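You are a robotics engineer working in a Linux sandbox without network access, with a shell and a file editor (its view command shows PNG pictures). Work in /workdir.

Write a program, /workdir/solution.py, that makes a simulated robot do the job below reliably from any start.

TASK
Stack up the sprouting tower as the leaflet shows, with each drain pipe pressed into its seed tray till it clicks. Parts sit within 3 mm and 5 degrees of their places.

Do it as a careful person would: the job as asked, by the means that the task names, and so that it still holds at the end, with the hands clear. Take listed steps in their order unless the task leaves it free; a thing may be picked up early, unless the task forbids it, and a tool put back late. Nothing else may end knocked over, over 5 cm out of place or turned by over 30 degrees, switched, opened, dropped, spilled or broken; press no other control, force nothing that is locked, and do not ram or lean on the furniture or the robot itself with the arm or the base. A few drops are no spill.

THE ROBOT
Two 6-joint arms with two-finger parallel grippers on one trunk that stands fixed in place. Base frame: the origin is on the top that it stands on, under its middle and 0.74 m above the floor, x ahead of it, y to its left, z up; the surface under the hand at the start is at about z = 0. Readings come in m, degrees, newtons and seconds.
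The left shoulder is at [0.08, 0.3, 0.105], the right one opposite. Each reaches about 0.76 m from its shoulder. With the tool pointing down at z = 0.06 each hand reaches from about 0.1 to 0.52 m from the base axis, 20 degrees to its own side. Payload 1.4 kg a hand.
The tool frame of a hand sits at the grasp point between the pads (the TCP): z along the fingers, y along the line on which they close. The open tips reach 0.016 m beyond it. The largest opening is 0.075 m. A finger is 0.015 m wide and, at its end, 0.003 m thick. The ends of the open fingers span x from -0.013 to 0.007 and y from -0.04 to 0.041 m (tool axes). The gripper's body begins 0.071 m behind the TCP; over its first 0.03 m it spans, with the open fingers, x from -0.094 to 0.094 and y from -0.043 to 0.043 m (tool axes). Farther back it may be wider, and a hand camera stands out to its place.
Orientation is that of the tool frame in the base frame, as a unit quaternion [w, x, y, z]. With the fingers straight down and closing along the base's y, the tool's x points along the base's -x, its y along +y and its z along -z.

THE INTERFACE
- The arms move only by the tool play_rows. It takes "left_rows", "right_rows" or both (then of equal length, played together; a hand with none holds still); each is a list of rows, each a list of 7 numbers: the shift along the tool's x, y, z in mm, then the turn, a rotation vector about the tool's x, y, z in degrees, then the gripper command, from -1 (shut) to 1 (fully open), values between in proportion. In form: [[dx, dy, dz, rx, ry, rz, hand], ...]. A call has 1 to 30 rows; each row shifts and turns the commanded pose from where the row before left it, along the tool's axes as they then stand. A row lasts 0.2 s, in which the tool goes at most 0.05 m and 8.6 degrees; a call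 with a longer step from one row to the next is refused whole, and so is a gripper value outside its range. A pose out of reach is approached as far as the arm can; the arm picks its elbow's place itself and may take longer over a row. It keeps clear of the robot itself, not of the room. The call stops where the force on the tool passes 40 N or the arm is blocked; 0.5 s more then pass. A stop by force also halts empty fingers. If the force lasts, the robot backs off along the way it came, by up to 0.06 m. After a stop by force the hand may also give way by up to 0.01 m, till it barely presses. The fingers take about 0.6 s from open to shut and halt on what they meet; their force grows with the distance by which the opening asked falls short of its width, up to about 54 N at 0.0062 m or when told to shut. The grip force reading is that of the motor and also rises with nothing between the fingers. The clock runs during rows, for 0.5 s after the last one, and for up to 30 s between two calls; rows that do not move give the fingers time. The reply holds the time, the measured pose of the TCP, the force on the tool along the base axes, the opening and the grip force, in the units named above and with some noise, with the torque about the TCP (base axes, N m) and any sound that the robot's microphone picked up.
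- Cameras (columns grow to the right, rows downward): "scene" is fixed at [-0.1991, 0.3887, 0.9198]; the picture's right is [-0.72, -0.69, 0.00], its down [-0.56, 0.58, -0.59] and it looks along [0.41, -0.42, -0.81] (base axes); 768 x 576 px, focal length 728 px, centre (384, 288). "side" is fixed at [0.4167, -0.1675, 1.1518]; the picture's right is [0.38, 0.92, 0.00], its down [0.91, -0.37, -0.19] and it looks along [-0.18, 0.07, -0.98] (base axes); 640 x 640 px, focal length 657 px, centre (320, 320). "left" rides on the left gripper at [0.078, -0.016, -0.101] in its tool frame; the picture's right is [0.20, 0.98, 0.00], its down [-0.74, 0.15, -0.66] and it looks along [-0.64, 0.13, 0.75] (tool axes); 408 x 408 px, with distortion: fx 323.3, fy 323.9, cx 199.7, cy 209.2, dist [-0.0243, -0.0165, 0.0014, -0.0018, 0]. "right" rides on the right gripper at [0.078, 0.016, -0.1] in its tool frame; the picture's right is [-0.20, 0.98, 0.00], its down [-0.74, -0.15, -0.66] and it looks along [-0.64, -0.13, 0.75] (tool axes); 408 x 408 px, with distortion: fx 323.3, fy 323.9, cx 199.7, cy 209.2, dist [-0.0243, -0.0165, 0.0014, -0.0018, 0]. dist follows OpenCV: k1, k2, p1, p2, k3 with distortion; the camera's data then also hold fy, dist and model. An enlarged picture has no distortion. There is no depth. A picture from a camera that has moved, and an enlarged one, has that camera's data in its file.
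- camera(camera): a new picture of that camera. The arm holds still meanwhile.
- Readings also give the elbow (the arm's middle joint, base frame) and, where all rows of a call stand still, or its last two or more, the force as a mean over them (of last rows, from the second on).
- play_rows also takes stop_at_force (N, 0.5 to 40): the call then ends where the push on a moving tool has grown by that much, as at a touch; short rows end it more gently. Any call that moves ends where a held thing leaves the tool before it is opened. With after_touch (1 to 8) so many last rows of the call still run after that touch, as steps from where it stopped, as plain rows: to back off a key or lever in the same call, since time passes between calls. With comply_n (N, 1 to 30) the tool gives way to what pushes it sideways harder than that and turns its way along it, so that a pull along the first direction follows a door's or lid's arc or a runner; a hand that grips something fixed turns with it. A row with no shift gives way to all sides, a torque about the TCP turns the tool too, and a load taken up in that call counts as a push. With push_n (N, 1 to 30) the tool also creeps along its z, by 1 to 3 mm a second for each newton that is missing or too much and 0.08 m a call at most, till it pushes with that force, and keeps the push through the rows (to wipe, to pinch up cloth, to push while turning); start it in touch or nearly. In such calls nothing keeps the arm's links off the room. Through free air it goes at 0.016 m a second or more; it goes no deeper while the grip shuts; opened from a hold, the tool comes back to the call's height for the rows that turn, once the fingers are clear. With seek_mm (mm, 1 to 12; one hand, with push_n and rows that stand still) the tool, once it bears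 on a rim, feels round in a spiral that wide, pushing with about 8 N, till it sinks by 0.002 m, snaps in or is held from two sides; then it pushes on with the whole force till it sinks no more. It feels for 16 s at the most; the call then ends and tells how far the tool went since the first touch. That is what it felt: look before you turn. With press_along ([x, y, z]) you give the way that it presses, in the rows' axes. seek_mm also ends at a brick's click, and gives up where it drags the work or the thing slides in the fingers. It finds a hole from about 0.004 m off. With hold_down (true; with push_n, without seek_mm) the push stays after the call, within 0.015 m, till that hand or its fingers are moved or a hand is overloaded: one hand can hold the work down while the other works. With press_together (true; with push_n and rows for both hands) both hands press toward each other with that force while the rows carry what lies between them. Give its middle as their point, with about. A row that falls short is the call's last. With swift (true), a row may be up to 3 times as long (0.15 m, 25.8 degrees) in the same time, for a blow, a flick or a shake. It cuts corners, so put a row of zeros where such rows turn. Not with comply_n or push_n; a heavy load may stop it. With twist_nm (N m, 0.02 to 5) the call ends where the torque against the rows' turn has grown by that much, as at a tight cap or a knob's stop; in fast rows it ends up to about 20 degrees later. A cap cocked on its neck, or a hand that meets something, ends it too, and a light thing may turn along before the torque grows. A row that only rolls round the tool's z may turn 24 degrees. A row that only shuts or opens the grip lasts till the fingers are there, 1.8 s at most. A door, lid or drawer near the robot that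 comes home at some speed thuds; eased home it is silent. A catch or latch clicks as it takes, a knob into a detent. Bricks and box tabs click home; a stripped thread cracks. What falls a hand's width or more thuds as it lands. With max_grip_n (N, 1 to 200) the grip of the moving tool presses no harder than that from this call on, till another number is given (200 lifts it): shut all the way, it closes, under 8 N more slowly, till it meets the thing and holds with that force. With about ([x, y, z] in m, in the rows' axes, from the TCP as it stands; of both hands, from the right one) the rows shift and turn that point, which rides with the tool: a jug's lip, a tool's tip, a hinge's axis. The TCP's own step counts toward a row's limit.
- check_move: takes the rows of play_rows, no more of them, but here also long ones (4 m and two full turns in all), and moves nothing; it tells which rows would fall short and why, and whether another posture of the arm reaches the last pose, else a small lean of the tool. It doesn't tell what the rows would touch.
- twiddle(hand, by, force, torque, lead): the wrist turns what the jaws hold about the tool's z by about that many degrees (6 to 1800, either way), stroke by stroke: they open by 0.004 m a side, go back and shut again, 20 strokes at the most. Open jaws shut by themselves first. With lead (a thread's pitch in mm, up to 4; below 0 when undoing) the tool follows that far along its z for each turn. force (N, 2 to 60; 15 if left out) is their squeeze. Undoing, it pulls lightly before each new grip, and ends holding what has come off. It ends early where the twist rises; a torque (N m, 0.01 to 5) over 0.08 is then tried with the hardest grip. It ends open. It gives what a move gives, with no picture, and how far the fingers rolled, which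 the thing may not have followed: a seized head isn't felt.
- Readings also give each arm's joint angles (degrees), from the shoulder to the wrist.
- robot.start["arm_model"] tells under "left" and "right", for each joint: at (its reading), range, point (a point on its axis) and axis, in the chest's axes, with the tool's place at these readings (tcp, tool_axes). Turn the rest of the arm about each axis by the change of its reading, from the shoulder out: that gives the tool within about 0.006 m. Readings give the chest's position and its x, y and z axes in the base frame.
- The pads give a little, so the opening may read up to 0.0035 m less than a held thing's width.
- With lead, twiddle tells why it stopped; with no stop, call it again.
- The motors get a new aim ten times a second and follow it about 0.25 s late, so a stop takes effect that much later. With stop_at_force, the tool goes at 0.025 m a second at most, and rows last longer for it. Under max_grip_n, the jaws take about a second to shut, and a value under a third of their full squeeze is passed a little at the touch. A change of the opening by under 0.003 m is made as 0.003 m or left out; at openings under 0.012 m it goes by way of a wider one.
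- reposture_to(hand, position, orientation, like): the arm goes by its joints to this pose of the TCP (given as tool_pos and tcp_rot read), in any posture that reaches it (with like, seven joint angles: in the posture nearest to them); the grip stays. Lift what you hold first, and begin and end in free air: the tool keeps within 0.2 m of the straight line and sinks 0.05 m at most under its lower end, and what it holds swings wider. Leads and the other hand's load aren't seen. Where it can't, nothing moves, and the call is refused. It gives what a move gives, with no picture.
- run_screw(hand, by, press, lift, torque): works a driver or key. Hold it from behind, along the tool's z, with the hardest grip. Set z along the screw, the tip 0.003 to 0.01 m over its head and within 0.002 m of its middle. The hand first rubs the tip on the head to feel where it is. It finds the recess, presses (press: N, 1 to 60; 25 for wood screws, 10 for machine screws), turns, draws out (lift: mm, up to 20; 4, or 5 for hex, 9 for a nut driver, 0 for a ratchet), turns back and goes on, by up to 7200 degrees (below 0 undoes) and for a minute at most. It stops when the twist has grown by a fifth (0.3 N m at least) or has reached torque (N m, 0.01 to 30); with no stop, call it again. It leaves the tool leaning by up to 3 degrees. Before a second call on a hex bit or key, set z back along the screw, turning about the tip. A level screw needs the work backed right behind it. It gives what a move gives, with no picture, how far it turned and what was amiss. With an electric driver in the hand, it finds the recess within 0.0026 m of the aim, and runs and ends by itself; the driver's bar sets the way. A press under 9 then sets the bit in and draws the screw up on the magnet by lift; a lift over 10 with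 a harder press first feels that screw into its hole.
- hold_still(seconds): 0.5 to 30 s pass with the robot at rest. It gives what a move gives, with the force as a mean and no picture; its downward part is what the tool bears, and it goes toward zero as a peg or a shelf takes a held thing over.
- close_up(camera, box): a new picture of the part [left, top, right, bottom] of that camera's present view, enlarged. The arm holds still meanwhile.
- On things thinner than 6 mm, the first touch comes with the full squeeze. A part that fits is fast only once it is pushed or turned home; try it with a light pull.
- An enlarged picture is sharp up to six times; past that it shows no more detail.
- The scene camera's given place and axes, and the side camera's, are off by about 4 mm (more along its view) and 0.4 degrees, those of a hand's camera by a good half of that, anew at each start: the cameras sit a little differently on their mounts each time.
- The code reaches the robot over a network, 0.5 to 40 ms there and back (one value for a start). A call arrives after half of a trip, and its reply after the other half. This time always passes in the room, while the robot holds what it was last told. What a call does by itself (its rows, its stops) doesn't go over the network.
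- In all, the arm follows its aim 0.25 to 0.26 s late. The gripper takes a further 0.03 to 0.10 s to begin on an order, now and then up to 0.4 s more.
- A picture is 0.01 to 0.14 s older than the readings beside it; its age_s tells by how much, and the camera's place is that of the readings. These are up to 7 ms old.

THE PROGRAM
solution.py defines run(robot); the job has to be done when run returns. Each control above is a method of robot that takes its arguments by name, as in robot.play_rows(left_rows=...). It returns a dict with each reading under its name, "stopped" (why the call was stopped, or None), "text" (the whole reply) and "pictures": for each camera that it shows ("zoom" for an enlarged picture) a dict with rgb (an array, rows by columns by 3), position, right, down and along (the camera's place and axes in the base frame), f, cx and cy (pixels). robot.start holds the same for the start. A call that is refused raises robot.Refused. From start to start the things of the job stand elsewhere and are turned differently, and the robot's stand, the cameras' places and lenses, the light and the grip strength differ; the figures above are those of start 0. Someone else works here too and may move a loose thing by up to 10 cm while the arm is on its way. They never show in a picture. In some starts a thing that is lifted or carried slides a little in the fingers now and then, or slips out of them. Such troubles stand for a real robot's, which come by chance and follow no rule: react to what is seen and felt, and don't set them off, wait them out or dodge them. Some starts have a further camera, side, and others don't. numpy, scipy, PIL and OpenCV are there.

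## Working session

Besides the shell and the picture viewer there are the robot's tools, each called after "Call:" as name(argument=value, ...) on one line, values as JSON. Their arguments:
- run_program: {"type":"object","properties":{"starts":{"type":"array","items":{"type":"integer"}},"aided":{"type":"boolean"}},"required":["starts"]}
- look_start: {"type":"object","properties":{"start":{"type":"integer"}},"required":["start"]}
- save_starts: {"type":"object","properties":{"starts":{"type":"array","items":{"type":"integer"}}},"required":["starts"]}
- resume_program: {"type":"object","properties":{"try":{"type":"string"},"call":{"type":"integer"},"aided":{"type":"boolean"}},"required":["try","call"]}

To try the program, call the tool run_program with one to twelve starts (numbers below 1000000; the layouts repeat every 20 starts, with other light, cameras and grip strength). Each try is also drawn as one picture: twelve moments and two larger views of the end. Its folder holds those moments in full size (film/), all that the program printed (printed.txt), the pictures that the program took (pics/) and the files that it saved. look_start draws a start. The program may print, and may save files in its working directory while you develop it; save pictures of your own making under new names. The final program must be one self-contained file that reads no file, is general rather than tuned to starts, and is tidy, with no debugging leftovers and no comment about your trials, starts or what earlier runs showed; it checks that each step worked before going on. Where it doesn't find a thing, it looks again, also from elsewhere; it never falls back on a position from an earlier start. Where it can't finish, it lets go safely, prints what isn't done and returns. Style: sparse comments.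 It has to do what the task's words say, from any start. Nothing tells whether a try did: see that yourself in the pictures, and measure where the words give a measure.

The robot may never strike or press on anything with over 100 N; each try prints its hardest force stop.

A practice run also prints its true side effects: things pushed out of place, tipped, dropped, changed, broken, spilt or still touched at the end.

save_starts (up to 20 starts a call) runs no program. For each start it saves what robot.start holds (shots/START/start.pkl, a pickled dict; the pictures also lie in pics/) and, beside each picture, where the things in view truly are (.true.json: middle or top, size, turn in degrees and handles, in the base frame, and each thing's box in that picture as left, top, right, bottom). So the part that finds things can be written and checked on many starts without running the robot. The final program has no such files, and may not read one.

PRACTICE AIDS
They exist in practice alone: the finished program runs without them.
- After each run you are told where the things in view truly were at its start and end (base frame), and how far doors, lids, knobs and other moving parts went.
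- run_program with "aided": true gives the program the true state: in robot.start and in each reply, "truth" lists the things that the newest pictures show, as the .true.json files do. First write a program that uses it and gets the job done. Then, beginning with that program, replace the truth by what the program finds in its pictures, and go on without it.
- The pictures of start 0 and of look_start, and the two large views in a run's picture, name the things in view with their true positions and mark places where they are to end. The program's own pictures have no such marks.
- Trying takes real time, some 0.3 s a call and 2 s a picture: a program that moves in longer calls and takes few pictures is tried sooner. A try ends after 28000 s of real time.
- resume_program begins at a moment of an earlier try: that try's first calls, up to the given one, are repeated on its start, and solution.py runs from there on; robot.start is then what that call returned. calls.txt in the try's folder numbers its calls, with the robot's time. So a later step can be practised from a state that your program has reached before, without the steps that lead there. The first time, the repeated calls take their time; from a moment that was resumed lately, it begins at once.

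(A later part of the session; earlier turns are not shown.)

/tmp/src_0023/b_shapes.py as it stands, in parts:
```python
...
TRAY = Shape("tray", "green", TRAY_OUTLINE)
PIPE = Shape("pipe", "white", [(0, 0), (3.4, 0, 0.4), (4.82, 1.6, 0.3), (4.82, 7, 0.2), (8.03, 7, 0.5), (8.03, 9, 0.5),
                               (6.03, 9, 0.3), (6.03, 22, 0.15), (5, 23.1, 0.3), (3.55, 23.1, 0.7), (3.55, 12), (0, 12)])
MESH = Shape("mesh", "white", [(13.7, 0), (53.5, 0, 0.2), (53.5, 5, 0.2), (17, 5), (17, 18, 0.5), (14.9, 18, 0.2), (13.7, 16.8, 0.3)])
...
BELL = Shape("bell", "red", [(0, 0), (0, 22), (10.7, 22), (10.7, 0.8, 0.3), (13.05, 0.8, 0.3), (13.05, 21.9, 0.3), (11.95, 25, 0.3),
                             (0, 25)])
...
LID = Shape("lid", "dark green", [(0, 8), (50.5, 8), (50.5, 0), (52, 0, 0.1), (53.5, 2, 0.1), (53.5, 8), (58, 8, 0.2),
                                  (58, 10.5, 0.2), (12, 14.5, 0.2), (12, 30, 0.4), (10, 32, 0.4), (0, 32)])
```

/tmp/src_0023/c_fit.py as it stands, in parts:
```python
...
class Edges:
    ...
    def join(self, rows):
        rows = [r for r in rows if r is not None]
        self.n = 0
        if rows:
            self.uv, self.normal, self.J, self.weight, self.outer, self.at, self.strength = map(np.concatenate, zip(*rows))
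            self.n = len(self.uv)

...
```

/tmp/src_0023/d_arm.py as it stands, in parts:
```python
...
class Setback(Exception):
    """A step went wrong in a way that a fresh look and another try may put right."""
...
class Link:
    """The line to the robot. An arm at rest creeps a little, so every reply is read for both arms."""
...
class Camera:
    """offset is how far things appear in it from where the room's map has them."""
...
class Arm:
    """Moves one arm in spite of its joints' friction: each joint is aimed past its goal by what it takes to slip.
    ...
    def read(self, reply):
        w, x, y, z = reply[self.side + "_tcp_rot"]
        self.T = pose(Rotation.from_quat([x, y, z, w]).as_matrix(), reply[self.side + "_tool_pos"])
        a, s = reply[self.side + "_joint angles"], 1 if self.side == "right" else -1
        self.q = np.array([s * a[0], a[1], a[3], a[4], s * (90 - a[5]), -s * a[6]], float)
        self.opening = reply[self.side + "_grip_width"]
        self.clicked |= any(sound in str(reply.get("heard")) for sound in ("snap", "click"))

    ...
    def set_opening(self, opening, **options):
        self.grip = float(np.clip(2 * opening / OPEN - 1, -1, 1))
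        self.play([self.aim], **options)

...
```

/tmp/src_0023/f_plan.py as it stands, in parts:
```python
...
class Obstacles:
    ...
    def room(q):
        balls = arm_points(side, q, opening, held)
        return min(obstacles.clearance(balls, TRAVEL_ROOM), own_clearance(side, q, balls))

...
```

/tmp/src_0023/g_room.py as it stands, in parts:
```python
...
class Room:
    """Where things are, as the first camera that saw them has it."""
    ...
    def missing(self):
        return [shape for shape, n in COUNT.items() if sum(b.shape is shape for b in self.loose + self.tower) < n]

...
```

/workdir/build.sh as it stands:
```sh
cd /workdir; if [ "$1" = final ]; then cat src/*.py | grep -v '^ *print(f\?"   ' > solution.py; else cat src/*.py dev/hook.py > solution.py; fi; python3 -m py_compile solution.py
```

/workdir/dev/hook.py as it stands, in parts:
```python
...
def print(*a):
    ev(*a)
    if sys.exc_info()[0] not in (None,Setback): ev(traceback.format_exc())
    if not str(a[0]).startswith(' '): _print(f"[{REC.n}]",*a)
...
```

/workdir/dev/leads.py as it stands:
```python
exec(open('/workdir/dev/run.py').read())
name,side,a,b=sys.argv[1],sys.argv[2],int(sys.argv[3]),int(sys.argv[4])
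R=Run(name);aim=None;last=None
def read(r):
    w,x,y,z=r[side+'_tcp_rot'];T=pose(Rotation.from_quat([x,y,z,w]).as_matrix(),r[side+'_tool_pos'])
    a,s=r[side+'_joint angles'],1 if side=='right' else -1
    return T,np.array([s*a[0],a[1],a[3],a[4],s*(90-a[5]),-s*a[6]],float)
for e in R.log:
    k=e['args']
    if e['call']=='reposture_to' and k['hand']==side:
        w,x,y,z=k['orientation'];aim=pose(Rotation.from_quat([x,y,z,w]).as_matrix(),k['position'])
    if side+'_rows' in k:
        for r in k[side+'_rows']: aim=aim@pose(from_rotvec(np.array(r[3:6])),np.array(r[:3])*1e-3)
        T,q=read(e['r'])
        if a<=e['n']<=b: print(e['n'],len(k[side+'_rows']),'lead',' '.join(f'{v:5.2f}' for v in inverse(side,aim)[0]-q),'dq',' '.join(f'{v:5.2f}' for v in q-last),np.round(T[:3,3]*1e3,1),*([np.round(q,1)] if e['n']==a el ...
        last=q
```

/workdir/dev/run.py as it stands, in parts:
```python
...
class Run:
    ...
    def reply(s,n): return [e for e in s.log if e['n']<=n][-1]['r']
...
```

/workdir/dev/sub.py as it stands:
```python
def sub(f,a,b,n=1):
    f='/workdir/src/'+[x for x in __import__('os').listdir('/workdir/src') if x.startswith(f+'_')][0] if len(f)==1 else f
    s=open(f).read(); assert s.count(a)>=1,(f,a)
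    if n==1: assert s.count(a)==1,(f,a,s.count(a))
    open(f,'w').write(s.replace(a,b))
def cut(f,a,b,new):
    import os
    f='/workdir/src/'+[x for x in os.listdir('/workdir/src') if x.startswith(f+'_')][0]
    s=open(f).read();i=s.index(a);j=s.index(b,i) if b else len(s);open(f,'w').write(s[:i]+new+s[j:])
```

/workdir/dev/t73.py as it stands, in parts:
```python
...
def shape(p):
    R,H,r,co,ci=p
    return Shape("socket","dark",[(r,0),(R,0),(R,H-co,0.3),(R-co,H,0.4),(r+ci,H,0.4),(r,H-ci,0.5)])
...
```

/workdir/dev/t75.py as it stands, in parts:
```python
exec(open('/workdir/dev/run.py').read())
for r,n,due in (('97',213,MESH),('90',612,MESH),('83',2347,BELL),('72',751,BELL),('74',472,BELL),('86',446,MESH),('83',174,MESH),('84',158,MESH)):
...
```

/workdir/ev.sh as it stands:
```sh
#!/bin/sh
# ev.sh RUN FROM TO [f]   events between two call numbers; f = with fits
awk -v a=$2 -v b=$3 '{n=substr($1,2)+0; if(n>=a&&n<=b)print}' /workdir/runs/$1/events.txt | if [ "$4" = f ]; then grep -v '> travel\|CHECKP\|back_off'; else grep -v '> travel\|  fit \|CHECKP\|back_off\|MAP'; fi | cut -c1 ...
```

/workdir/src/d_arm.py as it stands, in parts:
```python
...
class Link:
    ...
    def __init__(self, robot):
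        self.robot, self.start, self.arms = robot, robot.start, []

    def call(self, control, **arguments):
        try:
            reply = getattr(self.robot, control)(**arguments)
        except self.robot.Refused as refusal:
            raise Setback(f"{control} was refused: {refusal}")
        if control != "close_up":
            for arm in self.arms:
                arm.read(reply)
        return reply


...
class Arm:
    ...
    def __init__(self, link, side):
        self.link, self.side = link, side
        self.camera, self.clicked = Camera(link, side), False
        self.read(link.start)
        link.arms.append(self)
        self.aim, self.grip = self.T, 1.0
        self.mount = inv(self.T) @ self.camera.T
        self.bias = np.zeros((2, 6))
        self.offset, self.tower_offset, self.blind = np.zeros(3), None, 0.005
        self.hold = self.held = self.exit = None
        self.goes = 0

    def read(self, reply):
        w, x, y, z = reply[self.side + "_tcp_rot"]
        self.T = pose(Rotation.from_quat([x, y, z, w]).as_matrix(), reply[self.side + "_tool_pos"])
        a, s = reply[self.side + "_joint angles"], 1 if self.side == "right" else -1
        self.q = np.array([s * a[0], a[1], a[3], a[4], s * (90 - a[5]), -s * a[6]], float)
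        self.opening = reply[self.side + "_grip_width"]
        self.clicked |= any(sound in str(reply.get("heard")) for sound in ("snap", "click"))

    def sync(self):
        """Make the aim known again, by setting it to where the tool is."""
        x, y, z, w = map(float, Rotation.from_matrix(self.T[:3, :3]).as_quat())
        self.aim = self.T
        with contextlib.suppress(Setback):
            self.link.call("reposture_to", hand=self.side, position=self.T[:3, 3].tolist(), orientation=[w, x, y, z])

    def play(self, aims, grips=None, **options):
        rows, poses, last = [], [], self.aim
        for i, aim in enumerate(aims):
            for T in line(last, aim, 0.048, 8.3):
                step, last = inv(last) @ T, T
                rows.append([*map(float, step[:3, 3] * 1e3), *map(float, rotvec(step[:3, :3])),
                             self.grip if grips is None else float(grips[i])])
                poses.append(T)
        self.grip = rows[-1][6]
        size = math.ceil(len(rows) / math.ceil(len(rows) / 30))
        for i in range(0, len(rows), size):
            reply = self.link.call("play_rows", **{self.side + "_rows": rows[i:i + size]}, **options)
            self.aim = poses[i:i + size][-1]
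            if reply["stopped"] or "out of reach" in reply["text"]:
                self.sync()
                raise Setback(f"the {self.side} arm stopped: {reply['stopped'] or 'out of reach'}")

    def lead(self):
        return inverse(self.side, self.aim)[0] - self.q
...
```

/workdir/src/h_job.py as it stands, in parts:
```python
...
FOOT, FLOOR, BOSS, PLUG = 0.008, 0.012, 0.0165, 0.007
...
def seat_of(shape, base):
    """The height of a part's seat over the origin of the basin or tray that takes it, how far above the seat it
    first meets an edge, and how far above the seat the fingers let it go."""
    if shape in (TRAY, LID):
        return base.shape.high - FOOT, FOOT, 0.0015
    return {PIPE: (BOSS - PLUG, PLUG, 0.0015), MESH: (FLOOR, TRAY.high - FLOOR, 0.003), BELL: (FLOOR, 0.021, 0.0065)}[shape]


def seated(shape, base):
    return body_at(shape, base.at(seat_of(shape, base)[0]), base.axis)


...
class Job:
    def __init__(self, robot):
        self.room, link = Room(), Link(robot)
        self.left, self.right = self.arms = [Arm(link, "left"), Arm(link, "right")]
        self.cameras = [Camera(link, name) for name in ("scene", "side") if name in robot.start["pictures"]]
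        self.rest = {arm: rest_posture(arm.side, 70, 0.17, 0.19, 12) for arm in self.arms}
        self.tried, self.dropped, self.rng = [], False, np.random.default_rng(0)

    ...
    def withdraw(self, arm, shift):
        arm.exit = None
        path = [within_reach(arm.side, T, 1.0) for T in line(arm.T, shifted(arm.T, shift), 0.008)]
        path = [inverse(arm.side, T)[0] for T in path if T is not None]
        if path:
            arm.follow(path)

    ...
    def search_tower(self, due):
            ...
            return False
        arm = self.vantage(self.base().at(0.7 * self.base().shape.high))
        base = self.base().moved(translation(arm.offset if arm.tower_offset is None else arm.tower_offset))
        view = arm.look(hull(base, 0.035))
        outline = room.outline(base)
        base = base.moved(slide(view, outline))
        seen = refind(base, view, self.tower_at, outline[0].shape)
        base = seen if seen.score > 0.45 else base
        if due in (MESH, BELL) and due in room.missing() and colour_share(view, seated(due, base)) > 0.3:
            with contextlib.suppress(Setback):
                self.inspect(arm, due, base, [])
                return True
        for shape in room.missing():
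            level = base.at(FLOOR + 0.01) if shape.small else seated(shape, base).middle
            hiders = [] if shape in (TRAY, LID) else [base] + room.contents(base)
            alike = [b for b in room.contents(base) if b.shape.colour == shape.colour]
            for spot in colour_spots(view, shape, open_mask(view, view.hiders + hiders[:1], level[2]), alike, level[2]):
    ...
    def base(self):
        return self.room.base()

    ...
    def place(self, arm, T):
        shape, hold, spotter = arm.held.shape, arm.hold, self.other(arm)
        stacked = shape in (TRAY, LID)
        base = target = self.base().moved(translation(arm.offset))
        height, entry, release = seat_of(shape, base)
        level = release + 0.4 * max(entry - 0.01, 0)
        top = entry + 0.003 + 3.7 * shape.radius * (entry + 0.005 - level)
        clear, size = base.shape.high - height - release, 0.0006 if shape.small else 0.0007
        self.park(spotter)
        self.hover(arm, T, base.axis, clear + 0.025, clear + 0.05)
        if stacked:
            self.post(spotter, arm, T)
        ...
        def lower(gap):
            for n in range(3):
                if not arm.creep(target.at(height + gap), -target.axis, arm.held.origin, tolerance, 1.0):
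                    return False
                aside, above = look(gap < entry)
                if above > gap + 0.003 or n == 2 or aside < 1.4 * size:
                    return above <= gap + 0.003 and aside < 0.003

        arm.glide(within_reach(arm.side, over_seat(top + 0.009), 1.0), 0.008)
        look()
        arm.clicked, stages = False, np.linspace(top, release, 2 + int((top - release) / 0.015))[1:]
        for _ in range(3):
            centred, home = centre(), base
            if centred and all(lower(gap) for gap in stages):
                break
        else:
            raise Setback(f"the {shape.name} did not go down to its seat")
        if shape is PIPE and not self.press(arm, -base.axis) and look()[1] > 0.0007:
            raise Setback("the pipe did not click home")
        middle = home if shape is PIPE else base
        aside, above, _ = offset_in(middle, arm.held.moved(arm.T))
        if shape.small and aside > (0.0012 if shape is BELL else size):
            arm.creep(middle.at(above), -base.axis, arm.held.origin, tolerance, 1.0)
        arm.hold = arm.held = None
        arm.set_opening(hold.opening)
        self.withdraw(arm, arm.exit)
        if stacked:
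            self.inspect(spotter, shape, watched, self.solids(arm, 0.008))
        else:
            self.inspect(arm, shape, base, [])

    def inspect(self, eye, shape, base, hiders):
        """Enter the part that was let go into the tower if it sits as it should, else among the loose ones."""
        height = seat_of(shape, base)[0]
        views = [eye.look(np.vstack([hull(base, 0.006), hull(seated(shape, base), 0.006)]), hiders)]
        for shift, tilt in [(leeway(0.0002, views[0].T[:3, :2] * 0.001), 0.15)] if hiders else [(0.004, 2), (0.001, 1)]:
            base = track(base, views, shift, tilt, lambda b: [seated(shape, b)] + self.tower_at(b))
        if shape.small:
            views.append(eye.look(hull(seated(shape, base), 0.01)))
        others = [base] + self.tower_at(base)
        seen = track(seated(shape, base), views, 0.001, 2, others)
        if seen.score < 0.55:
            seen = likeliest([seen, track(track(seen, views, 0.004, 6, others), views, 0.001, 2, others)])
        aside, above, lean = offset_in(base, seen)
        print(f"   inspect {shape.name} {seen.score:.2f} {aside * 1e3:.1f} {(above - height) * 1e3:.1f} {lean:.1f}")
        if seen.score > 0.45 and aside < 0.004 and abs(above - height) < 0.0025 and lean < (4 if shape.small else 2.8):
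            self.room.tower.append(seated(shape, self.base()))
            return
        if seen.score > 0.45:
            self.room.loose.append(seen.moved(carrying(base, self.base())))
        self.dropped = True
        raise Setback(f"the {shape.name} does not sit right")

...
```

```bash
cd /workdir; python3 - <<'E'
import pickle,numpy as np,sys
sys.argv=['x']
exec(open('src/a_base.py').read())
from scipy.spatial.transform import Rotation
np.set_printoptions(precision=1,suppress=True,linewidth=170)
for run in ('023_start94','023_start95','023_start98','020_start88'):
    L=pickle.load(open(f'runs/{run}/log.pkl','rb'))
    for k,e in enumerate(L):
        r=e['r']
        if 'out of reach' in r['text']:
            side='left' if 'left_rows' in e['args'] else 'right'
            print(run,e['n'],side,len(e['args'][side+'_rows']))
            print('  ',[l for l in r['text'].split('\n') if 'reach' in l])
            print('  before',L[k-1]['r'][side+'_joint angles'],L[k-1]['r'][side+'_tool_pos'],'\n  after',r[side+'_joint angles'],r[side+'_tool_pos'])
            print(np.array(e['args'][side+'_rows'])[-12:])
E
python3 - <<'E'
import pickle
s=pickle.load(open('/workdir/shots/0/start.pkl','rb'))
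for j in s['arm_model']['right']['joints'] if 'joints' in s['arm_model']['right'] else s['arm_model']['right'].items(): print(j)
E
```

```text
023_start94 535 right 1
   ["right hand out of reach, approached as far as the arm can: row 1 (row 1: the arm can't take that pose from this posture; short by 0.0 m and 5.0 degrees)"]
  before [38.6, 16.5, 0.0, 93.5, 47.4, 89.9, -1.4] [0.3711, -0.0526, 0.0921] 
  after [38.5, 16.4, 0.0, 93.3, 47.5, 90.2, -1.5] [0.3726, -0.0532, 0.0938]
[[ 0.   0.   0.   0.   0.   0.  -0.1]]
023_start95 784 left 1
   ["left hand out of reach, approached as far as the arm can: row 1 (row 1: the arm can't take that pose from this posture; short by 0.0 m and 3.0 degrees)"]
  before [65.7, 14.4, 0.0, 104.5, 39.3, 88.8, -4.5] [0.2153, -0.0441, 0.0553] 
  after [65.7, 14.3, 0.0, 104.4, 39.3, 88.7, -4.5] [0.2153, -0.0448, 0.0564]
[[ 0.   0.   0.   0.   0.   0.  -0.4]]
023_start98 357 left 1
   ["left hand out of reach, approached as far as the arm can: row 1 (row 1: the arm can't take that pose from this posture; short by 0.0 m and 3.0 degrees)"]
  before [59.9, -5.2, 0.0, 126.8, 33.2, 89.6, -0.4] [0.2092, 0.0413, 0.0545] 
  after [60.0, -5.3, 0.0, 126.7, 33.2, 89.6, -0.4] [0.2089, 0.0407, 0.0552]
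[[ 0.   0.   0.   0.   0.   0.  -0.4]]
020_start88 698 left 1
   ["left hand out of reach, approached as far as the arm can: row 1 (row 1: the arm can't take that pose from this posture; short by 0.0 m and 3.0 degrees)"]
  before [67.3, 6.7, 0.0, 117.6, 23.3, 89.2, -2.7] [0.2061, -0.049, 0.0519] 
  after [67.2, 6.6, 0.0, 117.6, 23.3, 89.4, -2.8] [0.2068, -0.0492, 0.053]
[[ 0.   0.   0.   0.   0.   0.  -0.4]]
('at', [0.5, 25.94, 0.0, 73.74, 81.49, 89.27, 0.77])
('range', [[-148.0, 173.0], [-88.0, 118.0], [0.0, 0.0], [2.0, 175.0], [-88.0, 88.0], [2.0, 178.0], [-118.0, 118.0]])
('point', [[0.06, -0.3, -0.0409], [0.08, -0.2998, 0.0], [0.08, -0.2998, 0.0], [0.1955, -0.2988, 0.2374], [0.4471, -0.2966, 0.2554], [0.485, -0.2963, 0.1806], [0.4448, -0.2962, 0.1461]])
('axis', [[0.0, 0.0, 1.0], [-0.0087, 1.0, 0.0], [0.0, 0.0, 0.0], [-0.0087, 1.0, 0.0], [-0.0087, 1.0, 0.0], [-0.9998, -0.0087, 0.0204], [-0.0205, 0.0126, -0.9997]])
('slides', [False, False, False, False, False, False, False])
('tcp', [0.3982, -0.2943, 0.0161])
('tool_axes', [[-0.9998, 0.0048, 0.0205], [0.0051, 0.9999, 0.0125], [-0.0205, 0.0126, -0.9997]])
```

View /workdir/start0/pics/000_scene.png

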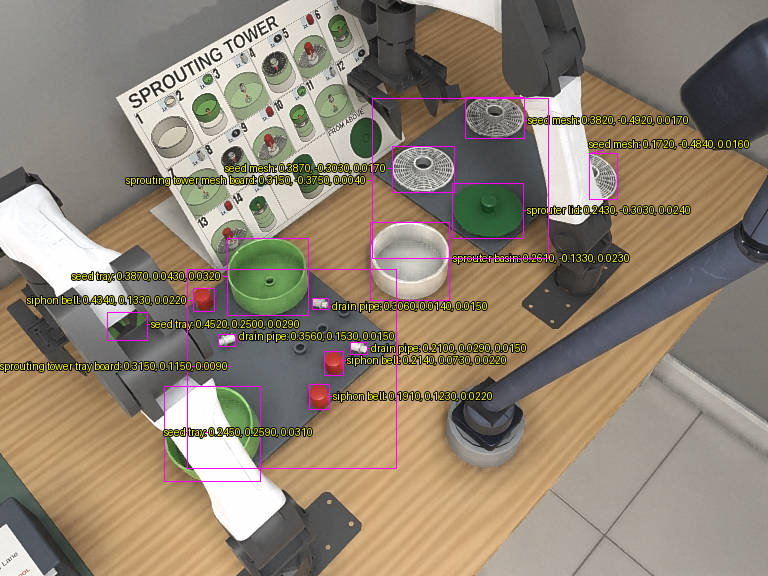

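```bash
cd /workdir; W=150 ./ev.sh 023_start64 0 4000 | grep "TRUE.*(\|look \|inspect\|stack\|> place\|Setback" | awk '/> place/{print; next} /inspect|stack|Setback/{print l; print t; print; next} /look/{l=$0; next} {t=$0}' | cut -c1-150
```

```text
[77 98s] > place right [ 0.279 -0.071  0.097]


[85 114s]    stack 65 [0. 0. 0.]
[110 130s]    look 0.4 2.8 1.1
[111 131s]     TRUE tray(0,0,62/0)
[113 134s]    inspect tray 0.72 1.2 -0.3 0.1
[153 174s] > place right [ 0.33  -0.132  0.085]
[180 192s]    look 0.2 2.2 0.8
[190 202s]     TRUE pipe(0,0,59/0)
[193 205s]    inspect pipe 0.69 0.2 -0.0 0.1
[209 222s] > place right [ 0.324 -0.133  0.076]
[272 266s]    look 0.7 2.5 3.3
[273 268s]     TRUE mesh(1,0,59/0)
[275 270s]    inspect mesh 0.84 1.1 -0.6 0.2
[293 288s] > place right [ 0.319 -0.131  0.085]
[348 323s]    look 0.4 6.1 1.0
[349 324s]     TRUE mesh(0,2,59/0) bell(1,1,64/0)
[352 327s]    inspect bell 0.76 0.9 0.2 0.5
[371 346s] > place right [ 0.286 -0.091  0.129]
[348 323s]    look 0.4 6.1 1.0
[376 362s]     TRUE tray(-2,-4,136/2)
[380 362s]    stack 150 [ 0.2 -0.8  0. ]
[399 375s]    look 0.3 2.5 0.7
[400 376s]     TRUE tray(0,0,102/0)
[402 379s]    inspect tray 0.66 1.4 0.1 0.4
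[457 449s] > place right [ 0.329 -0.128  0.124]
[483 475s]    look 0.6 2.0 0.9
[492 484s]     TRUE pipe(0,0,99/0)
[495 487s]    inspect pipe 0.72 0.2 -0.0 0.2
[515 509s] > place right [ 0.324 -0.133  0.116]
[567 551s]    look 0.4 2.0 2.3
[568 552s]     TRUE mesh(1,-1,99/0)
[570 554s]    inspect mesh 0.87 0.7 -0.8 0.4
[589 572s] > place right [ 0.322 -0.132  0.126]
[628 596s]    look 0.6 6.5 0.6
[629 597s]     TRUE bell(0,-1,104/0)
[632 600s]    inspect bell 0.77 0.7 0.3 0.6
[675 678s] > place right [ 0.286 -0.092  0.168]
[628 596s]    look 0.6 6.5 0.6
[678 688s]     TRUE tray(0,-6,178/3)
[684 693s]    stack 157 [-0.9  0.5 -0. ]
[710 710s]    look 0.6 1.0 0.9
[711 711s]     TRUE tray(1,0,142/0)
[713 714s]    inspect tray 0.65 0.8 -0.0 0.3
[710 710s]    look 0.6 1.0 0.9
[711 711s]     TRUE tray(1,0,142/0)
[762 758s] Setback: the pipe can't be seen in the fingers
[710 710s]    look 0.6 1.0 0.9
[711 711s]     TRUE tray(1,0,142/0)
[767 766s] Setback: the pipe can't be seen in the fingers
[710 710s]    look 0.6 1.0 0.9
[711 711s]     TRUE tray(1,0,142/0)
[772 771s] Setback: the pipe can't be seen in the fingers
[710 710s]    look 0.6 1.0 0.9
[711 711s]     TRUE tray(1,0,142/0)
[777 776s] Setback: the pipe can't be seen in the fingers
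[710 710s]    look 0.6 1.0 0.9
[711 711s]     TRUE tray(1,0,142/0)
[814 821s] Setback: no free path for the right arm
[840 852s] > place right [ 0.33  -0.128  0.161]
[889 890s]    look 0.6 1.6 1.2
[899 900s]     TRUE pipe(0,0,139/0)
[902 902s]    inspect pipe 0.74 0.1 -0.0 0.0
[919 922s] > place right [ 0.323 -0.135  0.156]
[987 972s]    look 0.3 3.5 3.0
[988 973s]     TRUE mesh(0,0,139/0)
[990 976s]    inspect mesh 0.80 0.2 -0.4 0.2
[1007 992s] > place right [ 0.321 -0.133  0.167]
[1054 1021s]    look 1.0 5.9 1.1
[1055 1022s]     TRUE tray(0,1,62/0) bell(-2,3,144/0) tray(-2,3,142/0) mesh(-3,4,139/0) bell(-1,1,104/0) tray(-1,1,102/0) mesh(-1,1,99/0) bell(0,1,64/
[1058 1024s]    inspect bell 0.74 0.7 0.3 0.6
[1077 1046s] > place right [ 0.322 -0.134  0.194]
[1054 1021s]    look 1.0 5.9 1.1
[1080 1058s]     TRUE lid(4,-3,213/3)
[1086 1063s]    stack 144 [ 1.1 -2.3  0.1]
[1102 1074s]    look 0.5 1.9 1.1
[1103 1075s]     TRUE lid(-1,1,174/0)
[1105 1078s]    inspect lid 0.72 0.7 -0.6 0.2
```

```bash
cd /workdir; W=190 ./ev.sh 023_start64 1007 1060 | cut -c1-170; python3 dev/leads.py 023_start64 right 1025 1056
```

```text
[1007 992s] < fetch right cpu 1.2
[1007 992s] > place right [ 0.321 -0.133  0.167]
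[1008 996s]     TRUE bell(6,0,206/2)
[1011 998s]     TRUE bell(2,-3,177/4)
[1013 998s]    look 3.9 33.7 5.0
[1014 1000s]     TRUE bell(1,0,169/3)
[1016 1000s]    look 2.1 24.7 2.8
[1017 1001s]     TRUE bell(0,1,168/2)
[1018 1001s]     TRUE bell(-1,0,168/2)
[1020 1001s]    look 0.2 24.0 2.5
[1021 1002s]     TRUE bell(-1,-1,167/2)
[1022 1003s]     TRUE bell(-1,-1,165/2)
[1023 1004s]     TRUE bell(-1,-1,164/1)
[1025 1005s]     TRUE bell(-1,0,164/1)
[1026 1006s]     TRUE bell(0,0,164/2)
[1027 1006s]     TRUE bell(0,1,164/2)
[1028 1007s]     TRUE bell(-1,0,161/1)
[1029 1008s]     TRUE bell(0,0,160/1)
[1030 1009s]     TRUE bell(0,0,159/1)
[1032 1010s]     TRUE bell(-1,0,159/1)
[1034 1010s]    look 0.3 15.5 1.6
[1036 1012s]     TRUE bell(-1,0,158/1)
[1037 1012s]     TRUE bell(-1,0,157/1)
[1038 1013s]     TRUE bell(0,0,155/1)
[1039 1014s]     TRUE bell(0,0,154/0)
[1040 1015s]     TRUE bell(0,0,154/1)
[1041 1015s]     TRUE bell(1,1,150/1)
[1044 1016s]    look 1.0 6.8 0.7
[1045 1017s]     TRUE bell(1,0,150/1)
[1046 1018s]     TRUE bell(0,0,150/1)
[1048 1018s]    look 1.0 6.0 1.1
[1051 1020s]     TRUE bell(0,0,149/1)
[1054 1021s]    look 1.0 5.9 1.1
[1055 1022s]     TRUE tray(0,1,62/0) bell(-2,3,144/0) tray(-2,3,142/0) mesh(-3,4,139/0) bell(-1,1,104/0) tray(-1,1,102/0) mesh(-1,1,99/0) bell(0,1,64/0) pipe(-2,3,139/0) 
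[1058 1024s]    inspect bell 0.74 0.7 0.3 0.6
[1058 1024s] > survey (lid) <function Job.advanc
[1060 1024s] > choose lid
[1060 1024s] < choose (lid@[ 0.231 -0.321  0.024]/0,-87 right hold3) cpu 0.0
[1060 1024s] > fetch lid@[ 0.231 -0.321  0.024]/0,-87 right
1025 1 lead  0.60 -1.22  1.44 -1.56 -0.65 -0.85 dq  0.00  0.00  0.10 -0.10  0.00  0.00 [ 316.  -130.4  182.8] [35.4 -1.1 92.6 67.5 -4.6 -4.2]
1026 1 lead  0.60  0.69  1.53 -1.36 -0.65 -0.98 dq  0.00  0.10  0.00 -0.20  0.00  0.00 [ 316.3 -130.   182.3]
1027 1 lead  0.50  0.79  1.67 -1.26 -0.65 -0.51 dq  0.10  0.10  0.00 -0.10  0.00 -0.50 [ 316.1 -129.3  182. ]
1028 1 lead  0.60  0.71  1.34 -1.16 -0.75  0.73 dq -0.10  0.20  0.50 -0.10  0.10  0.30 [ 315.6 -130.1  178.7]
1029 1 lead  0.60 -1.21  1.44 -1.24 -0.65  0.48 dq  0.00  0.00 -0.10 -0.10 -0.10  0.50 [ 316.9 -130.3  179.1]
1030 1 lead  0.50 -1.21  1.39 -1.14 -0.65 -0.74 dq  0.10  0.00  0.20 -0.10  0.00 -0.10 [ 316.6 -129.8  178.2]
1031 1 lead  0.70 -1.21  1.29 -0.00 -0.65 -0.81 dq -0.20  0.00  0.10  0.00  0.00  0.00 [ 316.8 -130.3  178.1]
1032 1 lead  0.60 -1.21  1.29 -0.00 -0.65 -0.81 dq  0.10  0.00  0.00  0.10  0.00 -0.30 [ 316.1 -130.1  177.9]
1035 1 lead  0.50  0.71  1.29 -0.00 -0.75 -0.71 dq  0.10  0.10  0.00  0.00  0.10 -0.10 [ 315.5 -130.   177.1]
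1036 1 lead  0.60  0.75  1.29 -1.36 -0.87 -0.71 dq -0.10  0.20  0.00  0.00  0.00  0.00 [ 315.9 -130.   175.8]
1037 1 lead  0.50  0.75  1.29 -1.47 -0.74 -0.61 dq  0.10  0.00  0.00  0.00 -0.20 -0.10 [ 316.1 -130.   175.5]
1038 1 lead  0.50  0.56  1.19 -1.42 -0.74  0.54 dq  0.00  0.50  0.10 -0.10  0.00  0.10 [ 316.8 -129.7  173.6]
1039 1 lead  0.50  0.70  1.19 -1.42 -0.74  0.55 dq  0.00  0.20  0.00  0.00  0.00  0.10 [ 316.9 -129.4  172.5]
1040 1 lead  0.50  0.88  1.19 -1.42 -0.82  0.55 dq  0.00  0.00  0.00  0.00  0.00  0.00 [ 316.9 -129.4  172.1]
1041 1 lead  0.50  0.59  1.25 -1.32 -0.92  0.55 dq  0.00  0.70  0.00 -0.10  0.00  0.00 [ 317.9 -129.   168.5]
1042 1 lead  0.50  0.59  1.25 -0.11 -0.92  0.70 dq  0.00  0.00  0.00  0.10  0.00  0.00 [ 317.8 -129.1  168.4]
1045 1 lead  0.50  0.59  1.25 -0.05 -0.72 -0.51 dq  0.00  0.00  0.00  0.10 -0.20 -0.10 [ 317.5 -129.7  168.4]
1046 1 lead  0.50  0.49  1.25  0.02  0.09 -0.51 dq  0.00  0.10  0.00  0.00  0.20  0.00 [ 317.  -129.4  167.8]
1049 1 lead  0.50  0.49  1.25  0.07  0.29 -0.51 dq  0.00  0.00  0.00  0.00  0.00  0.00 [ 316.9 -129.3  167.8]
1050 1 lead  0.50  0.49  1.25  0.12  0.44 -0.51 dq  0.00  0.00  0.00  0.00  0.00  0.00 [ 316.9 -129.3  167.8]
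1051 1 lead  0.50  0.49  1.15  0.17  0.56 -0.57 dq  0.00  0.00  0.10  0.00  0.00 -0.10 [ 316.8 -129.1  167.8]
1052 1 lead  0.40  0.49  1.15  0.22  0.64 -0.68 dq  0.10  0.00  0.00  0.00  0.00  0.00 [ 316.7 -129.1  167.7]
1055 1 lead  0.40  0.49  1.15  0.22  0.74 -0.68 dq  0.00  0.00  0.00  0.00 -0.10  0.00 [ 316.9 -129.3  167.7]
1056 11 lead  0.80  0.64 -0.35  0.05 -0.67 -0.72 dq  0.40  4.10 -19.80 15.70 -0.20 -0.40 [ 314.9 -128.5  232.8]
```

```bash
cd /workdir; cat > dev/drag.py <<'E'
# offsets of each mesh right after its placing, before the bell's release, and at the end
import sys,re,glob,numpy as np
rows=[]
for d in sorted(sum((glob.glob(f'/workdir/runs/{a}*') for a in sys.argv[1:]),[])):
    last={};snap={};k=0;out=[]
    for l in open(d+'/events.txt'):
        if 'TRUE' in l:
            for m in re.finditer(r'(\w+)\((-?\d+),(-?\d+),(\d+)/(\d+)',l):
                if abs(int(m[2]))<9 and abs(int(m[3]))<9: last[m[1],int(m[4])]=np.array([int(m[2]),int(m[3])])
        if 'inspect mesh' in l: z=59+40*k; snap['m']=last.get(('mesh',z));snap['t']=last.get(('tray',z+3))
        if '  look' in l: snap['pre']=last.get(('mesh',59+40*k))
        if 'inspect bell' in l:
            z=59+40*k;k+=1
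            r=(snap.get('t'),snap.get('m'),snap['pre'],last.get(('mesh',z)),last.get(('tray',z+3)))
            if all(x is not None for x in r): rows.append(r);out.append(' '.join(str(tuple(map(int,x))).replace(' ','') for x in r))
    print(d[-11:],' | '.join(out))
R=np.array(rows,float);print('tray, mesh placed, before release, end, tray end');print(np.sqrt((R**2).sum(2).mean(0)).round(2),R.mean(0).round(2).tolist())
print('mesh in tray',np.sqrt(((R[:,1]-R[:,0])**2).sum(1).mean()),(R[:,1]-R[:,0]).mean(0))
E
python3 dev/drag.py 023 020
```

```text
020_start70 (1,-1) (0,-1) (0,-1) (0,-1) (1,-1)
020_start71 (0,1) (0,0) (0,1) (0,0) (0,1)
020_start76 (0,-1) (-2,-2) (-2,-2) (-1,-1) (0,-1)
020_start77 (1,0) (0,0) (0,0) (1,0) (1,0)
020_start80 (0,-1) (-1,-2) (-1,-2) (-2,1) (-1,0)
020_start81 (0,1) (-1,1) (-1,1) (0,0) (0,1)
020_start82 (0,0) (0,-1) (0,-1) (0,-1) (0,0)
020_start83 (0,-1) (-1,-1) (-1,-1) (0,-1) (0,-1) | (-7,-2) (0,-2) (0,-2) (0,-2) (-7,-2)
020_start84 (0,0) (0,0) (0,0) (-1,1) (0,0)
020_start86 (0,-1) (0,-1) (-1,-2) (-1,-2) (0,-1)
020_start87 (-1,0) (-1,0) (-1,-1) (-1,-2) (-1,0)
020_start88 (0,-1) (-1,-1) (-1,-1) (0,-3) (0,-1)
023_start60 (-1,-1) (0,0) (-1,0) (-1,0) (-1,-1)
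023_start61 (0,0) (0,1) (0,1) (0,1) (0,0)
023_start63 (-1,-1) (-1,-1) (-1,-1) (-1,-1) (-1,-1)
023_start64 (0,0) (1,0) (1,0) (0,2) (0,0)
023_start85 (-1,-1) (-1,-2) (-1,-2) (-2,0) (-1,-1)
023_start89 (0,0) (-1,0) (-1,0) (1,-1) (0,0)
023_start92 (0,1) (1,2) (1,2) (1,2) (0,1)
023_start93 (1,1) (0,0) (0,0) (0,3) (1,1)
023_start94 
023_start95 (-1,-1) (-1,0) (-1,0) (-1,0) (-1,-1)
023_start98 (-1,1) (-2,0) (-2,0) (-2,0) (-1,1)
023_start99 (0,0) (0,0) (0,0) (1,-1) (0,0)
tray, mesh placed, before release, end, tray end
[1.79 1.4  1.5  1.72 1.79] [[-0.42, -0.29], [-0.46, -0.42], [-0.54, -0.46], [-0.38, -0.25], [-0.46, -0.25]]
mesh in tray 1.7795130420052185 [-0.04166667 -0.125     ]
```

```bash
cd /workdir; cat > /tmp/p.py <<'E'
import sys; sys.path.insert(0,'/workdir/dev')
from sub import *
sub('d','''            if reply["stopped"] or "out of reach" in reply["text"]:
                self.sync()
                raise Setback(f"the {self.side} arm stopped: {reply['stopped'] or 'out of reach'}")
''','''            if reply["stopped"] or "out of reach" in reply["text"]:
                self.sync()
                if reply["stopped"] or len(rows) > 3:
                    raise Setback(f"the {self.side} arm stopped: {reply['stopped'] or 'out of reach'}")
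''')
sub('d','''        self.robot, self.start, self.arms = robot, robot.start, []
''','''        self.robot, self.start, self.arms, self.clicked = robot, robot.start, [], False
''')
sub('d','''        if control != "close_up":
''','''        self.clicked |= any(sound in str(reply.get("heard")) for sound in ("snap", "click"))
        if control != "close_up":
''')
sub('d','''        self.clicked |= any(sound in str(reply.get("heard")) for sound in ("snap", "click"))

    def sync''','''
    def sync''')
sub('d','''        self.link, self.side = link, side
        self.camera, self.clicked = Camera(link, side), False
''','''        self.link, self.side, self.camera = link, side, Camera(link, side)
''')
sub('h','''        self.room, link = Room(), Link(robot)
        self.left, self.right = self.arms = [Arm(link, "left"), Arm(link, "right")]
        self.cameras = [Camera(link, name)''','''        self.room, self.link = Room(), Link(robot)
        self.left, self.right = self.arms = [Arm(self.link, "left"), Arm(self.link, "right")]
        self.cameras = [Camera(self.link, name)''')
sub('h','arm.clicked','self.link.clicked',0)
sub('h','BELL: (FLOOR, 0.021, 0.0065)','BELL: (FLOOR, 0.021, 0.0095)')
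sub('h','''                if above > gap + 0.003 or n == 2 or aside < 1.4 * size:''','''                if above > gap + 0.003 or n == 2 or aside < (0.0013 if shape is BELL else 1.4 * size):''')
sub('h','''        arm.hold = arm.held = None
        arm.set_opening(hold.opening)
        self.withdraw(arm, arm.exit)
        if stacked''','''        arm.hold, arm.held, self.unaccounted = None, None, True
        arm.set_opening(hold.opening)
        self.withdraw(arm, arm.exit)
        if stacked''')
sub('h','''            self.room.tower.append(seated(shape, self.base()))
            return
''','''            self.room.tower.append(seated(shape, self.base()))
            self.unaccounted = False
            return
''')
sub('h','''        self.dropped = True
        raise Setback(f"the {shape.name} does not sit right")''','''        raise Setback(f"the {shape.name} does not sit right")''')
sub('h','self.dropped','self.unaccounted',0)
sub('h','''        if due in (MESH, BELL) and due in room.missing() and colour_share''','''        may_sit = due in (MESH, BELL) or due is PIPE and self.link.clicked
        if may_sit and due in room.missing() and colour_share''')
E
python3 /tmp/p.py; sh build.sh; grep -n "clicked\|unaccounted" src/*.py
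W=170 ./ev.sh 023_start64 735 845 f | grep -v "jar\|fit identify" | head -120
```

```text
src/d_arm.py:67:        self.robot, self.start, self.arms, self.clicked = robot, robot.start, [], False
src/d_arm.py:74:        self.clicked |= any(sound in str(reply.get("heard")) for sound in ("snap", "click"))
src/h_job.py:57:        self.tried, self.unaccounted, self.rng = [], False, np.random.default_rng(0)
src/h_job.py:218:        may_sit = due in (MESH, BELL) or due is PIPE and self.link.clicked
src/h_job.py:694:        self.link.clicked, stages = False, np.linspace(top, release, 2 + int((top - release) / 0.015))[1:]
src/h_job.py:707:        arm.hold, arm.held, self.unaccounted = None, None, True
src/h_job.py:731:            self.unaccounted = False
src/h_job.py:741:            if not self.link.clicked:
src/h_job.py:745:                print("   press", force, np.round((apply(arm.T, arm.held.origin) - point) * 1e3, 1), self.link.clicked)
src/h_job.py:747:        return self.link.clicked
src/h_job.py:797:                arm.hold, arm.held, self.unaccounted = None, None, True
src/h_job.py:818:            if self.unaccounted and self.search_tower(shape):
[738 742s]     TRUE pipe@[0.222 0.051 0.009]/112
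[739 742s]      fit close_in pipe 0.79 n247 d0.23 moved [-0.4 -0.6 -0.8] 0.4
[749 748s]      fit close_in pipe 0.78 n247 d0.23 moved [ 0.  -0.2 -0. ] 0.6
[752 750s]     TRUE pipe@[0.222 0.051 0.009]/111
[759 755s]      fit close_in pipe 0.79 n247 d0.23 moved [ 0.1 -0.2  0.1] 0.4
[760 756s]     TRUE pipe@[0.221 0.055 0.017]/103
[762 758s]      fit check_load pipe 0.14 n196 d0.76 moved [ 1.2 -1.1  1.7] 0.3
[762 758s]      fit check_load pipe 0.19 n189 d0.90 moved [ 2.8 -1.8  3.9] 6.8
[762 758s]      fit check_load pipe 0.19 n189 d0.68 moved [ 0. -0. -0.] 0.2
[762 758s]      fit check_load pipe 0.19 n194 d0.89 moved [-2.1  0.3  7.2] 1.4
[762 758s]      fit check_load pipe 0.20 n195 d0.65 moved [-0.1 -0.   0.1] 0.2
[762 758s] Setback: the pipe can't be seen in the fingers
[762 758s] > survey (basin) <function Job.advanc
[764 758s] > hand_over left
[764 758s] > meeting left right
[764 758s] < meeting ([-12.982   4.75  122.691  61.465 -55.894  93.625] hold3 [0.025 0.002 0.016]) cpu 0.2
[767 766s]      fit check_load pipe 0.16 n202 d0.80 moved [ 0.4  2.4 -0.7] 0.3
[767 766s]      fit check_load pipe 0.20 n190 d0.95 moved [ 1.2  5.1 -1.3] 0.7
[767 766s]      fit check_load pipe 0.20 n191 d0.75 moved [-0.1  0.2  0. ] 1.3
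[767 766s]      fit check_load pipe 0.21 n192 d0.95 moved [2.  5.8 1.4] 1.0
[767 766s]      fit check_load pipe 0.22 n190 d0.69 moved [-0.   0.  -0.2] 0.7
[767 766s] Setback: the pipe can't be seen in the fingers
[767 766s] > survey (basin) <function Job.advanc
[769 766s] > hand_over left
[769 766s] > meeting left right
[769 766s] < meeting ([-22.054  33.841  76.362  66.683 -59.12   80.755] hold4 [0.027 0.003 0.013]) cpu 0.4
[772 771s]      fit check_load pipe 0.14 n204 d0.80 moved [ 0.3 -0.4 -0.3] 0.8
[772 771s]      fit check_load pipe 0.22 n193 d0.64 moved [3.  5.9 3.3] 0.4
[772 771s]      fit check_load pipe 0.23 n194 d0.54 moved [0.  0.1 0.4] 0.2
[772 771s]      fit check_load pipe 0.23 n193 d0.63 moved [3.1 6.2 4. ] 0.6
[772 771s]      fit check_load pipe 0.23 n193 d0.54 moved [0.  0.1 0.2] 0.3
[772 771s] Setback: the pipe can't be seen in the fingers
[772 771s] > survey (basin) <function Job.advanc
[774 771s] > hand_over left
[774 771s] > meeting left right
[774 771s] < meeting ([-15.096   0.352  97.703  49.798 -31.475  78.394] hold3 [0.025 0.002 0.013]) cpu 0.3
[777 776s]      fit check_load pipe 0.15 n194 d0.75 moved [1.4 1.9 0.2] 1.1
[777 776s]      fit check_load pipe 0.21 n182 d0.99 moved [3.1 5.6 0.6] 9.0
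[777 776s]      fit check_load pipe 0.21 n177 d0.73 moved [ 0.4  0.2 -0.4] 2.5
[777 776s]      fit check_load pipe 0.17 n172 d1.25 moved [ 5.9  6.2 -2.4] 17.6
[777 776s]      fit check_load pipe 0.18 n172 d0.77 moved [ 0. -0.  0.] 0.1
[777 776s] Setback: the pipe can't be seen in the fingers
[777 776s] > survey (basin) <function Job.advanc
[779 776s] > set_down left
[779 776s] > resting_place left
[779 776s] < resting_place ([ 0.181 -0.003  0.026] pipe@[ 0.175 -0.002  0.008]/98,-165) cpu 0.7
[781 784s]     TRUE pipe@[0.181 0.001 0.023]/97
[782 786s]     TRUE pipe@[0.181 0.    0.014]/97
[783 788s]     TRUE pipe@[ 0.178 -0.01   0.007]/98
[784 791s]     TRUE pipe@[ 0.175 -0.008  0.007]/98
[784 791s] > survey (pipe) <function Job.advanc
[786 791s] > choose pipe
[786 791s] < choose (pipe@[ 0.175 -0.002  0.008]/98,-165 left hold17) cpu 0.1
[786 791s] > fetch pipe@[ 0.175 -0.002  0.008]/98,-165 left
[789 795s] > sight left pipe@[ 0.175 -0.014  0.008]/98,-165
[791 795s]      fit sight pipe 0.11 n251 d1.25 moved [-2.3 -4.2  1.5] 10.8
[791 795s]      fit sight pipe 0.11 n251 d1.25 moved [-2.3 -4.2  1.5] 10.8
[791 795s]      fit sight pipe 0.18 n251 d0.64 moved [-0.1  0.1 -0. ] 1.5
[791 795s]      fit sight pipe 0.18 n251 d0.64 moved [-0.1  0.1 -0. ] 1.5
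[791 795s]      fit sight pipe 0.75 n253 d0.39 moved [-0.1 -0.   0.3] 0.2
[791 795s]      fit sight pipe 0.18 n251 d0.64 moved [-0.1  0.1 -0. ] 1.5
[791 795s]      fit sight pipe 0.18 n251 d0.64 moved [-0.1  0.1 -0. ] 1.5
[791 795s]      fit sight pipe 0.75 n253 d0.39 moved [-0.1 -0.   0.3] 0.2
[791 795s] < sight pipe@[ 0.171 -0.015  0.012]/99,161 cpu 0.7
[792 798s] > sight left pipe@[ 0.171 -0.015  0.012]/99,161
[794 798s]      fit sight pipe 0.70 n253 d0.48 moved [ 3.  -1.3 -0.7] 0.1
[794 798s]      fit sight pipe 0.70 n253 d0.48 moved [ 3.  -1.3 -0.7] 0.1
[794 798s]      fit sight pipe 0.77 n253 d0.41 moved [-0.1  0.1  0.2] 0.2
[794 798s]      fit sight pipe 0.77 n253 d0.41 moved [-0.1  0.1  0.2] 0.2
[794 798s]      fit sight pipe 0.78 n251 d0.41 moved [-0.1  0.1  0.3] 0.2
[794 798s]      fit sight pipe 0.77 n253 d0.41 moved [-0.1  0.1  0.2] 0.2
[794 798s]      fit sight pipe 0.77 n253 d0.41 moved [-0.1  0.1  0.2] 0.2
[794 798s]      fit sight pipe 0.78 n251 d0.41 moved [-0.1  0.1  0.3] 0.2
[794 798s] < sight pipe@[ 0.171 -0.015  0.012]/99,161 cpu 0.7
[795 800s] > close_in left pipe@[ 0.171 -0.015  0.012]/99,161
[797 802s]      fit close_in pipe 0.77 n250 d0.26 moved [-0.3  0.8 -0.6] 0.5
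[803 807s]      fit close_in pipe 0.77 n249 d0.25 moved [ 0.1 -0.3  0.7] 0.2
[807 810s]      fit close_in pipe 0.73 n245 d0.24 moved [ 0.   0.8 -1.3] 0.3
[808 811s]     TRUE pipe@[ 0.175 -0.008  0.008]/99
[810 814s]      fit check_load pipe 0.78 n211 d0.31 moved [-0.3  0.8  0.9] 1.0
[810 814s] < fetch left cpu 1.9
[810 814s] > hand_over left
[810 814s] > meeting left right
[810 814s] < meeting ([-15.077 -13.794 124.914  54.512 -25.117  78.493] hold3 [0.026 0.003 0.012]) cpu 0.3
[813 820s]      fit check_load pipe 0.75 n211 d0.32 moved [-0.  -0.   0.1] 0.1
[814 821s] Setback: no free path for the right arm
[814 821s] > survey (basin) <function Job.advanc
[816 821s] > hand_over left
[816 821s] > meeting left right
[816 821s] < meeting ([-20.984   9.266  86.693  64.675 -32.862  93.726] hold3 [0.026 0.003 0.012]) cpu 0.3
[819 827s]      fit check_load pipe 0.78 n211 d0.31 moved [-0.   0.   0.2] 0.0
[823 836s]      fit scan pipe 0.72 n229 d1.09 moved [-12.7  -6.    7. ] 1.6
[823 836s]      fit scan pipe 0.72 n229 d0.74 moved [-0.2 -0.1  0.1] 0.0
[823 836s]      fit scan pipe 0.29 n243 d1.76 moved [ 2.8  2.1 -1.1] 4.1
[823 836s]      fit scan pipe 0.29 n243 d0.88 moved [-0.   0.   0.1] 0.3
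[823 836s]      fit scan pipe 0.39 n234 d1.07 moved [ 0.3  0.2 -0.1] 3.1
[823 836s]      fit scan pipe 0.39 n234 d0.73 moved [ 0.  0. -0.] 0.3
[823 836s]      fit scan pipe 0.36 n237 d1.06 moved [-3.3 -0.1  1.6] 6.8
[823 836s]      fit scan pipe 0.36 n237 d0.74 moved [-0.1  0.   0.1] 0.7
[823 836s]      fit scan pipe 0.35 n236 d1.43 moved [ 6.6  2.8 -3.8] 7.1
[823 836s]      fit scan pipe 0.35 n237 d0.83 moved [ 0.2  0.  -0.1] 0.4
[823 836s]      fit scan pipe 0.27 n233 d2.04 moved [ 4.6  2.2 -2.1] 2.5
[823 836s]      fit scan pipe 0.27 n233 d0.90 moved [ 0.1  0.1 -0. ] 0.2
[824 836s]      fit ranged pipe 0.80 n192 d0.51 moved [-0.4 -0.3  0.4] 0.5
[824 836s]      fit ranged pipe 0.74 n212 d0.51 moved [ 7.5  3.8 -4.6] 0.8
[824 836s]      fit ranged pipe 0.74 n187 d0.55 moved [-8.2 -4.4  5.3] 0.2
[824 836s]      fit ranged pipe 0.27 n227 d0.76 moved [-0.9 -0.3 -0.4] 5.3
[824 836s]      fit ranged pipe 0.42 n121 d1.66 moved [-0.1 -1.  -0.4] 3.3
[824 836s]      fit hand_over pipe 0.80 n193 d0.47 moved [-0. -0.  0.] 0.0
[825 838s] > close_in right pipe@[0.365 0.047 0.212]/60,-116
[827 840s]      fit close_in pipe 0.83 n180 d0.41 moved [-0.3  0.2 -1.3] 0.2
[829 841s]      fit close_in pipe 0.84 n176 d0.40 moved [-0.8  0.4  0.2] 0.2
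[836 847s]      fit close_in pipe 0.79 n162 d0.41 moved [-0.8  0.8 -0.9] 0.3
[840 852s]      fit check_load pipe 0.75 n131 d0.50 moved [-0.1 -0.2 -0.3] 0.4
[840 852s] < hand_over right cpu 1.4
[840 852s] > place right [ 0.33  -0.128  0.161]
[843 863s]      fit refind tray 0.76 n241 moved [-3.7  0.1  0. ] 3.5
[844 863s]      fit check_load pipe 0.78 n136 d0.66 moved [ 0.1  0.1 -0.2] 0.3
[844 863s]      fit sight_seat tray 0.76 n241 d0.34 moved [ 0.  0. -0.] 0.0
[844 863s]      fit sight_seat tray 0.74 n392 d0.25 moved [ 0.  0. -0.] 0.1
```

```bash
cd /workdir; cat > /tmp/p.py <<'E'
import sys; sys.path.insert(0,'/workdir/dev')
from sub import *
sub('h','''        arm.hold, arm.held, self.unaccounted = None, None, True
        arm.set_opening(hold.opening)
        self.withdraw(arm, arm.exit)
        if stacked''','''        arm.hold = arm.held = None
        arm.set_opening(hold.opening)
        self.withdraw(arm, arm.exit)
        if stacked''')
sub('h','''        stacked = shape in (TRAY, LID)
''','''        stacked, self.unaccounted = shape in (TRAY, LID), True
''')
E
python3 /tmp/p.py; sh build.sh; rm -rf runs/01[0-9]*/pics runs/00*/pics
```

```text
(no output)
```

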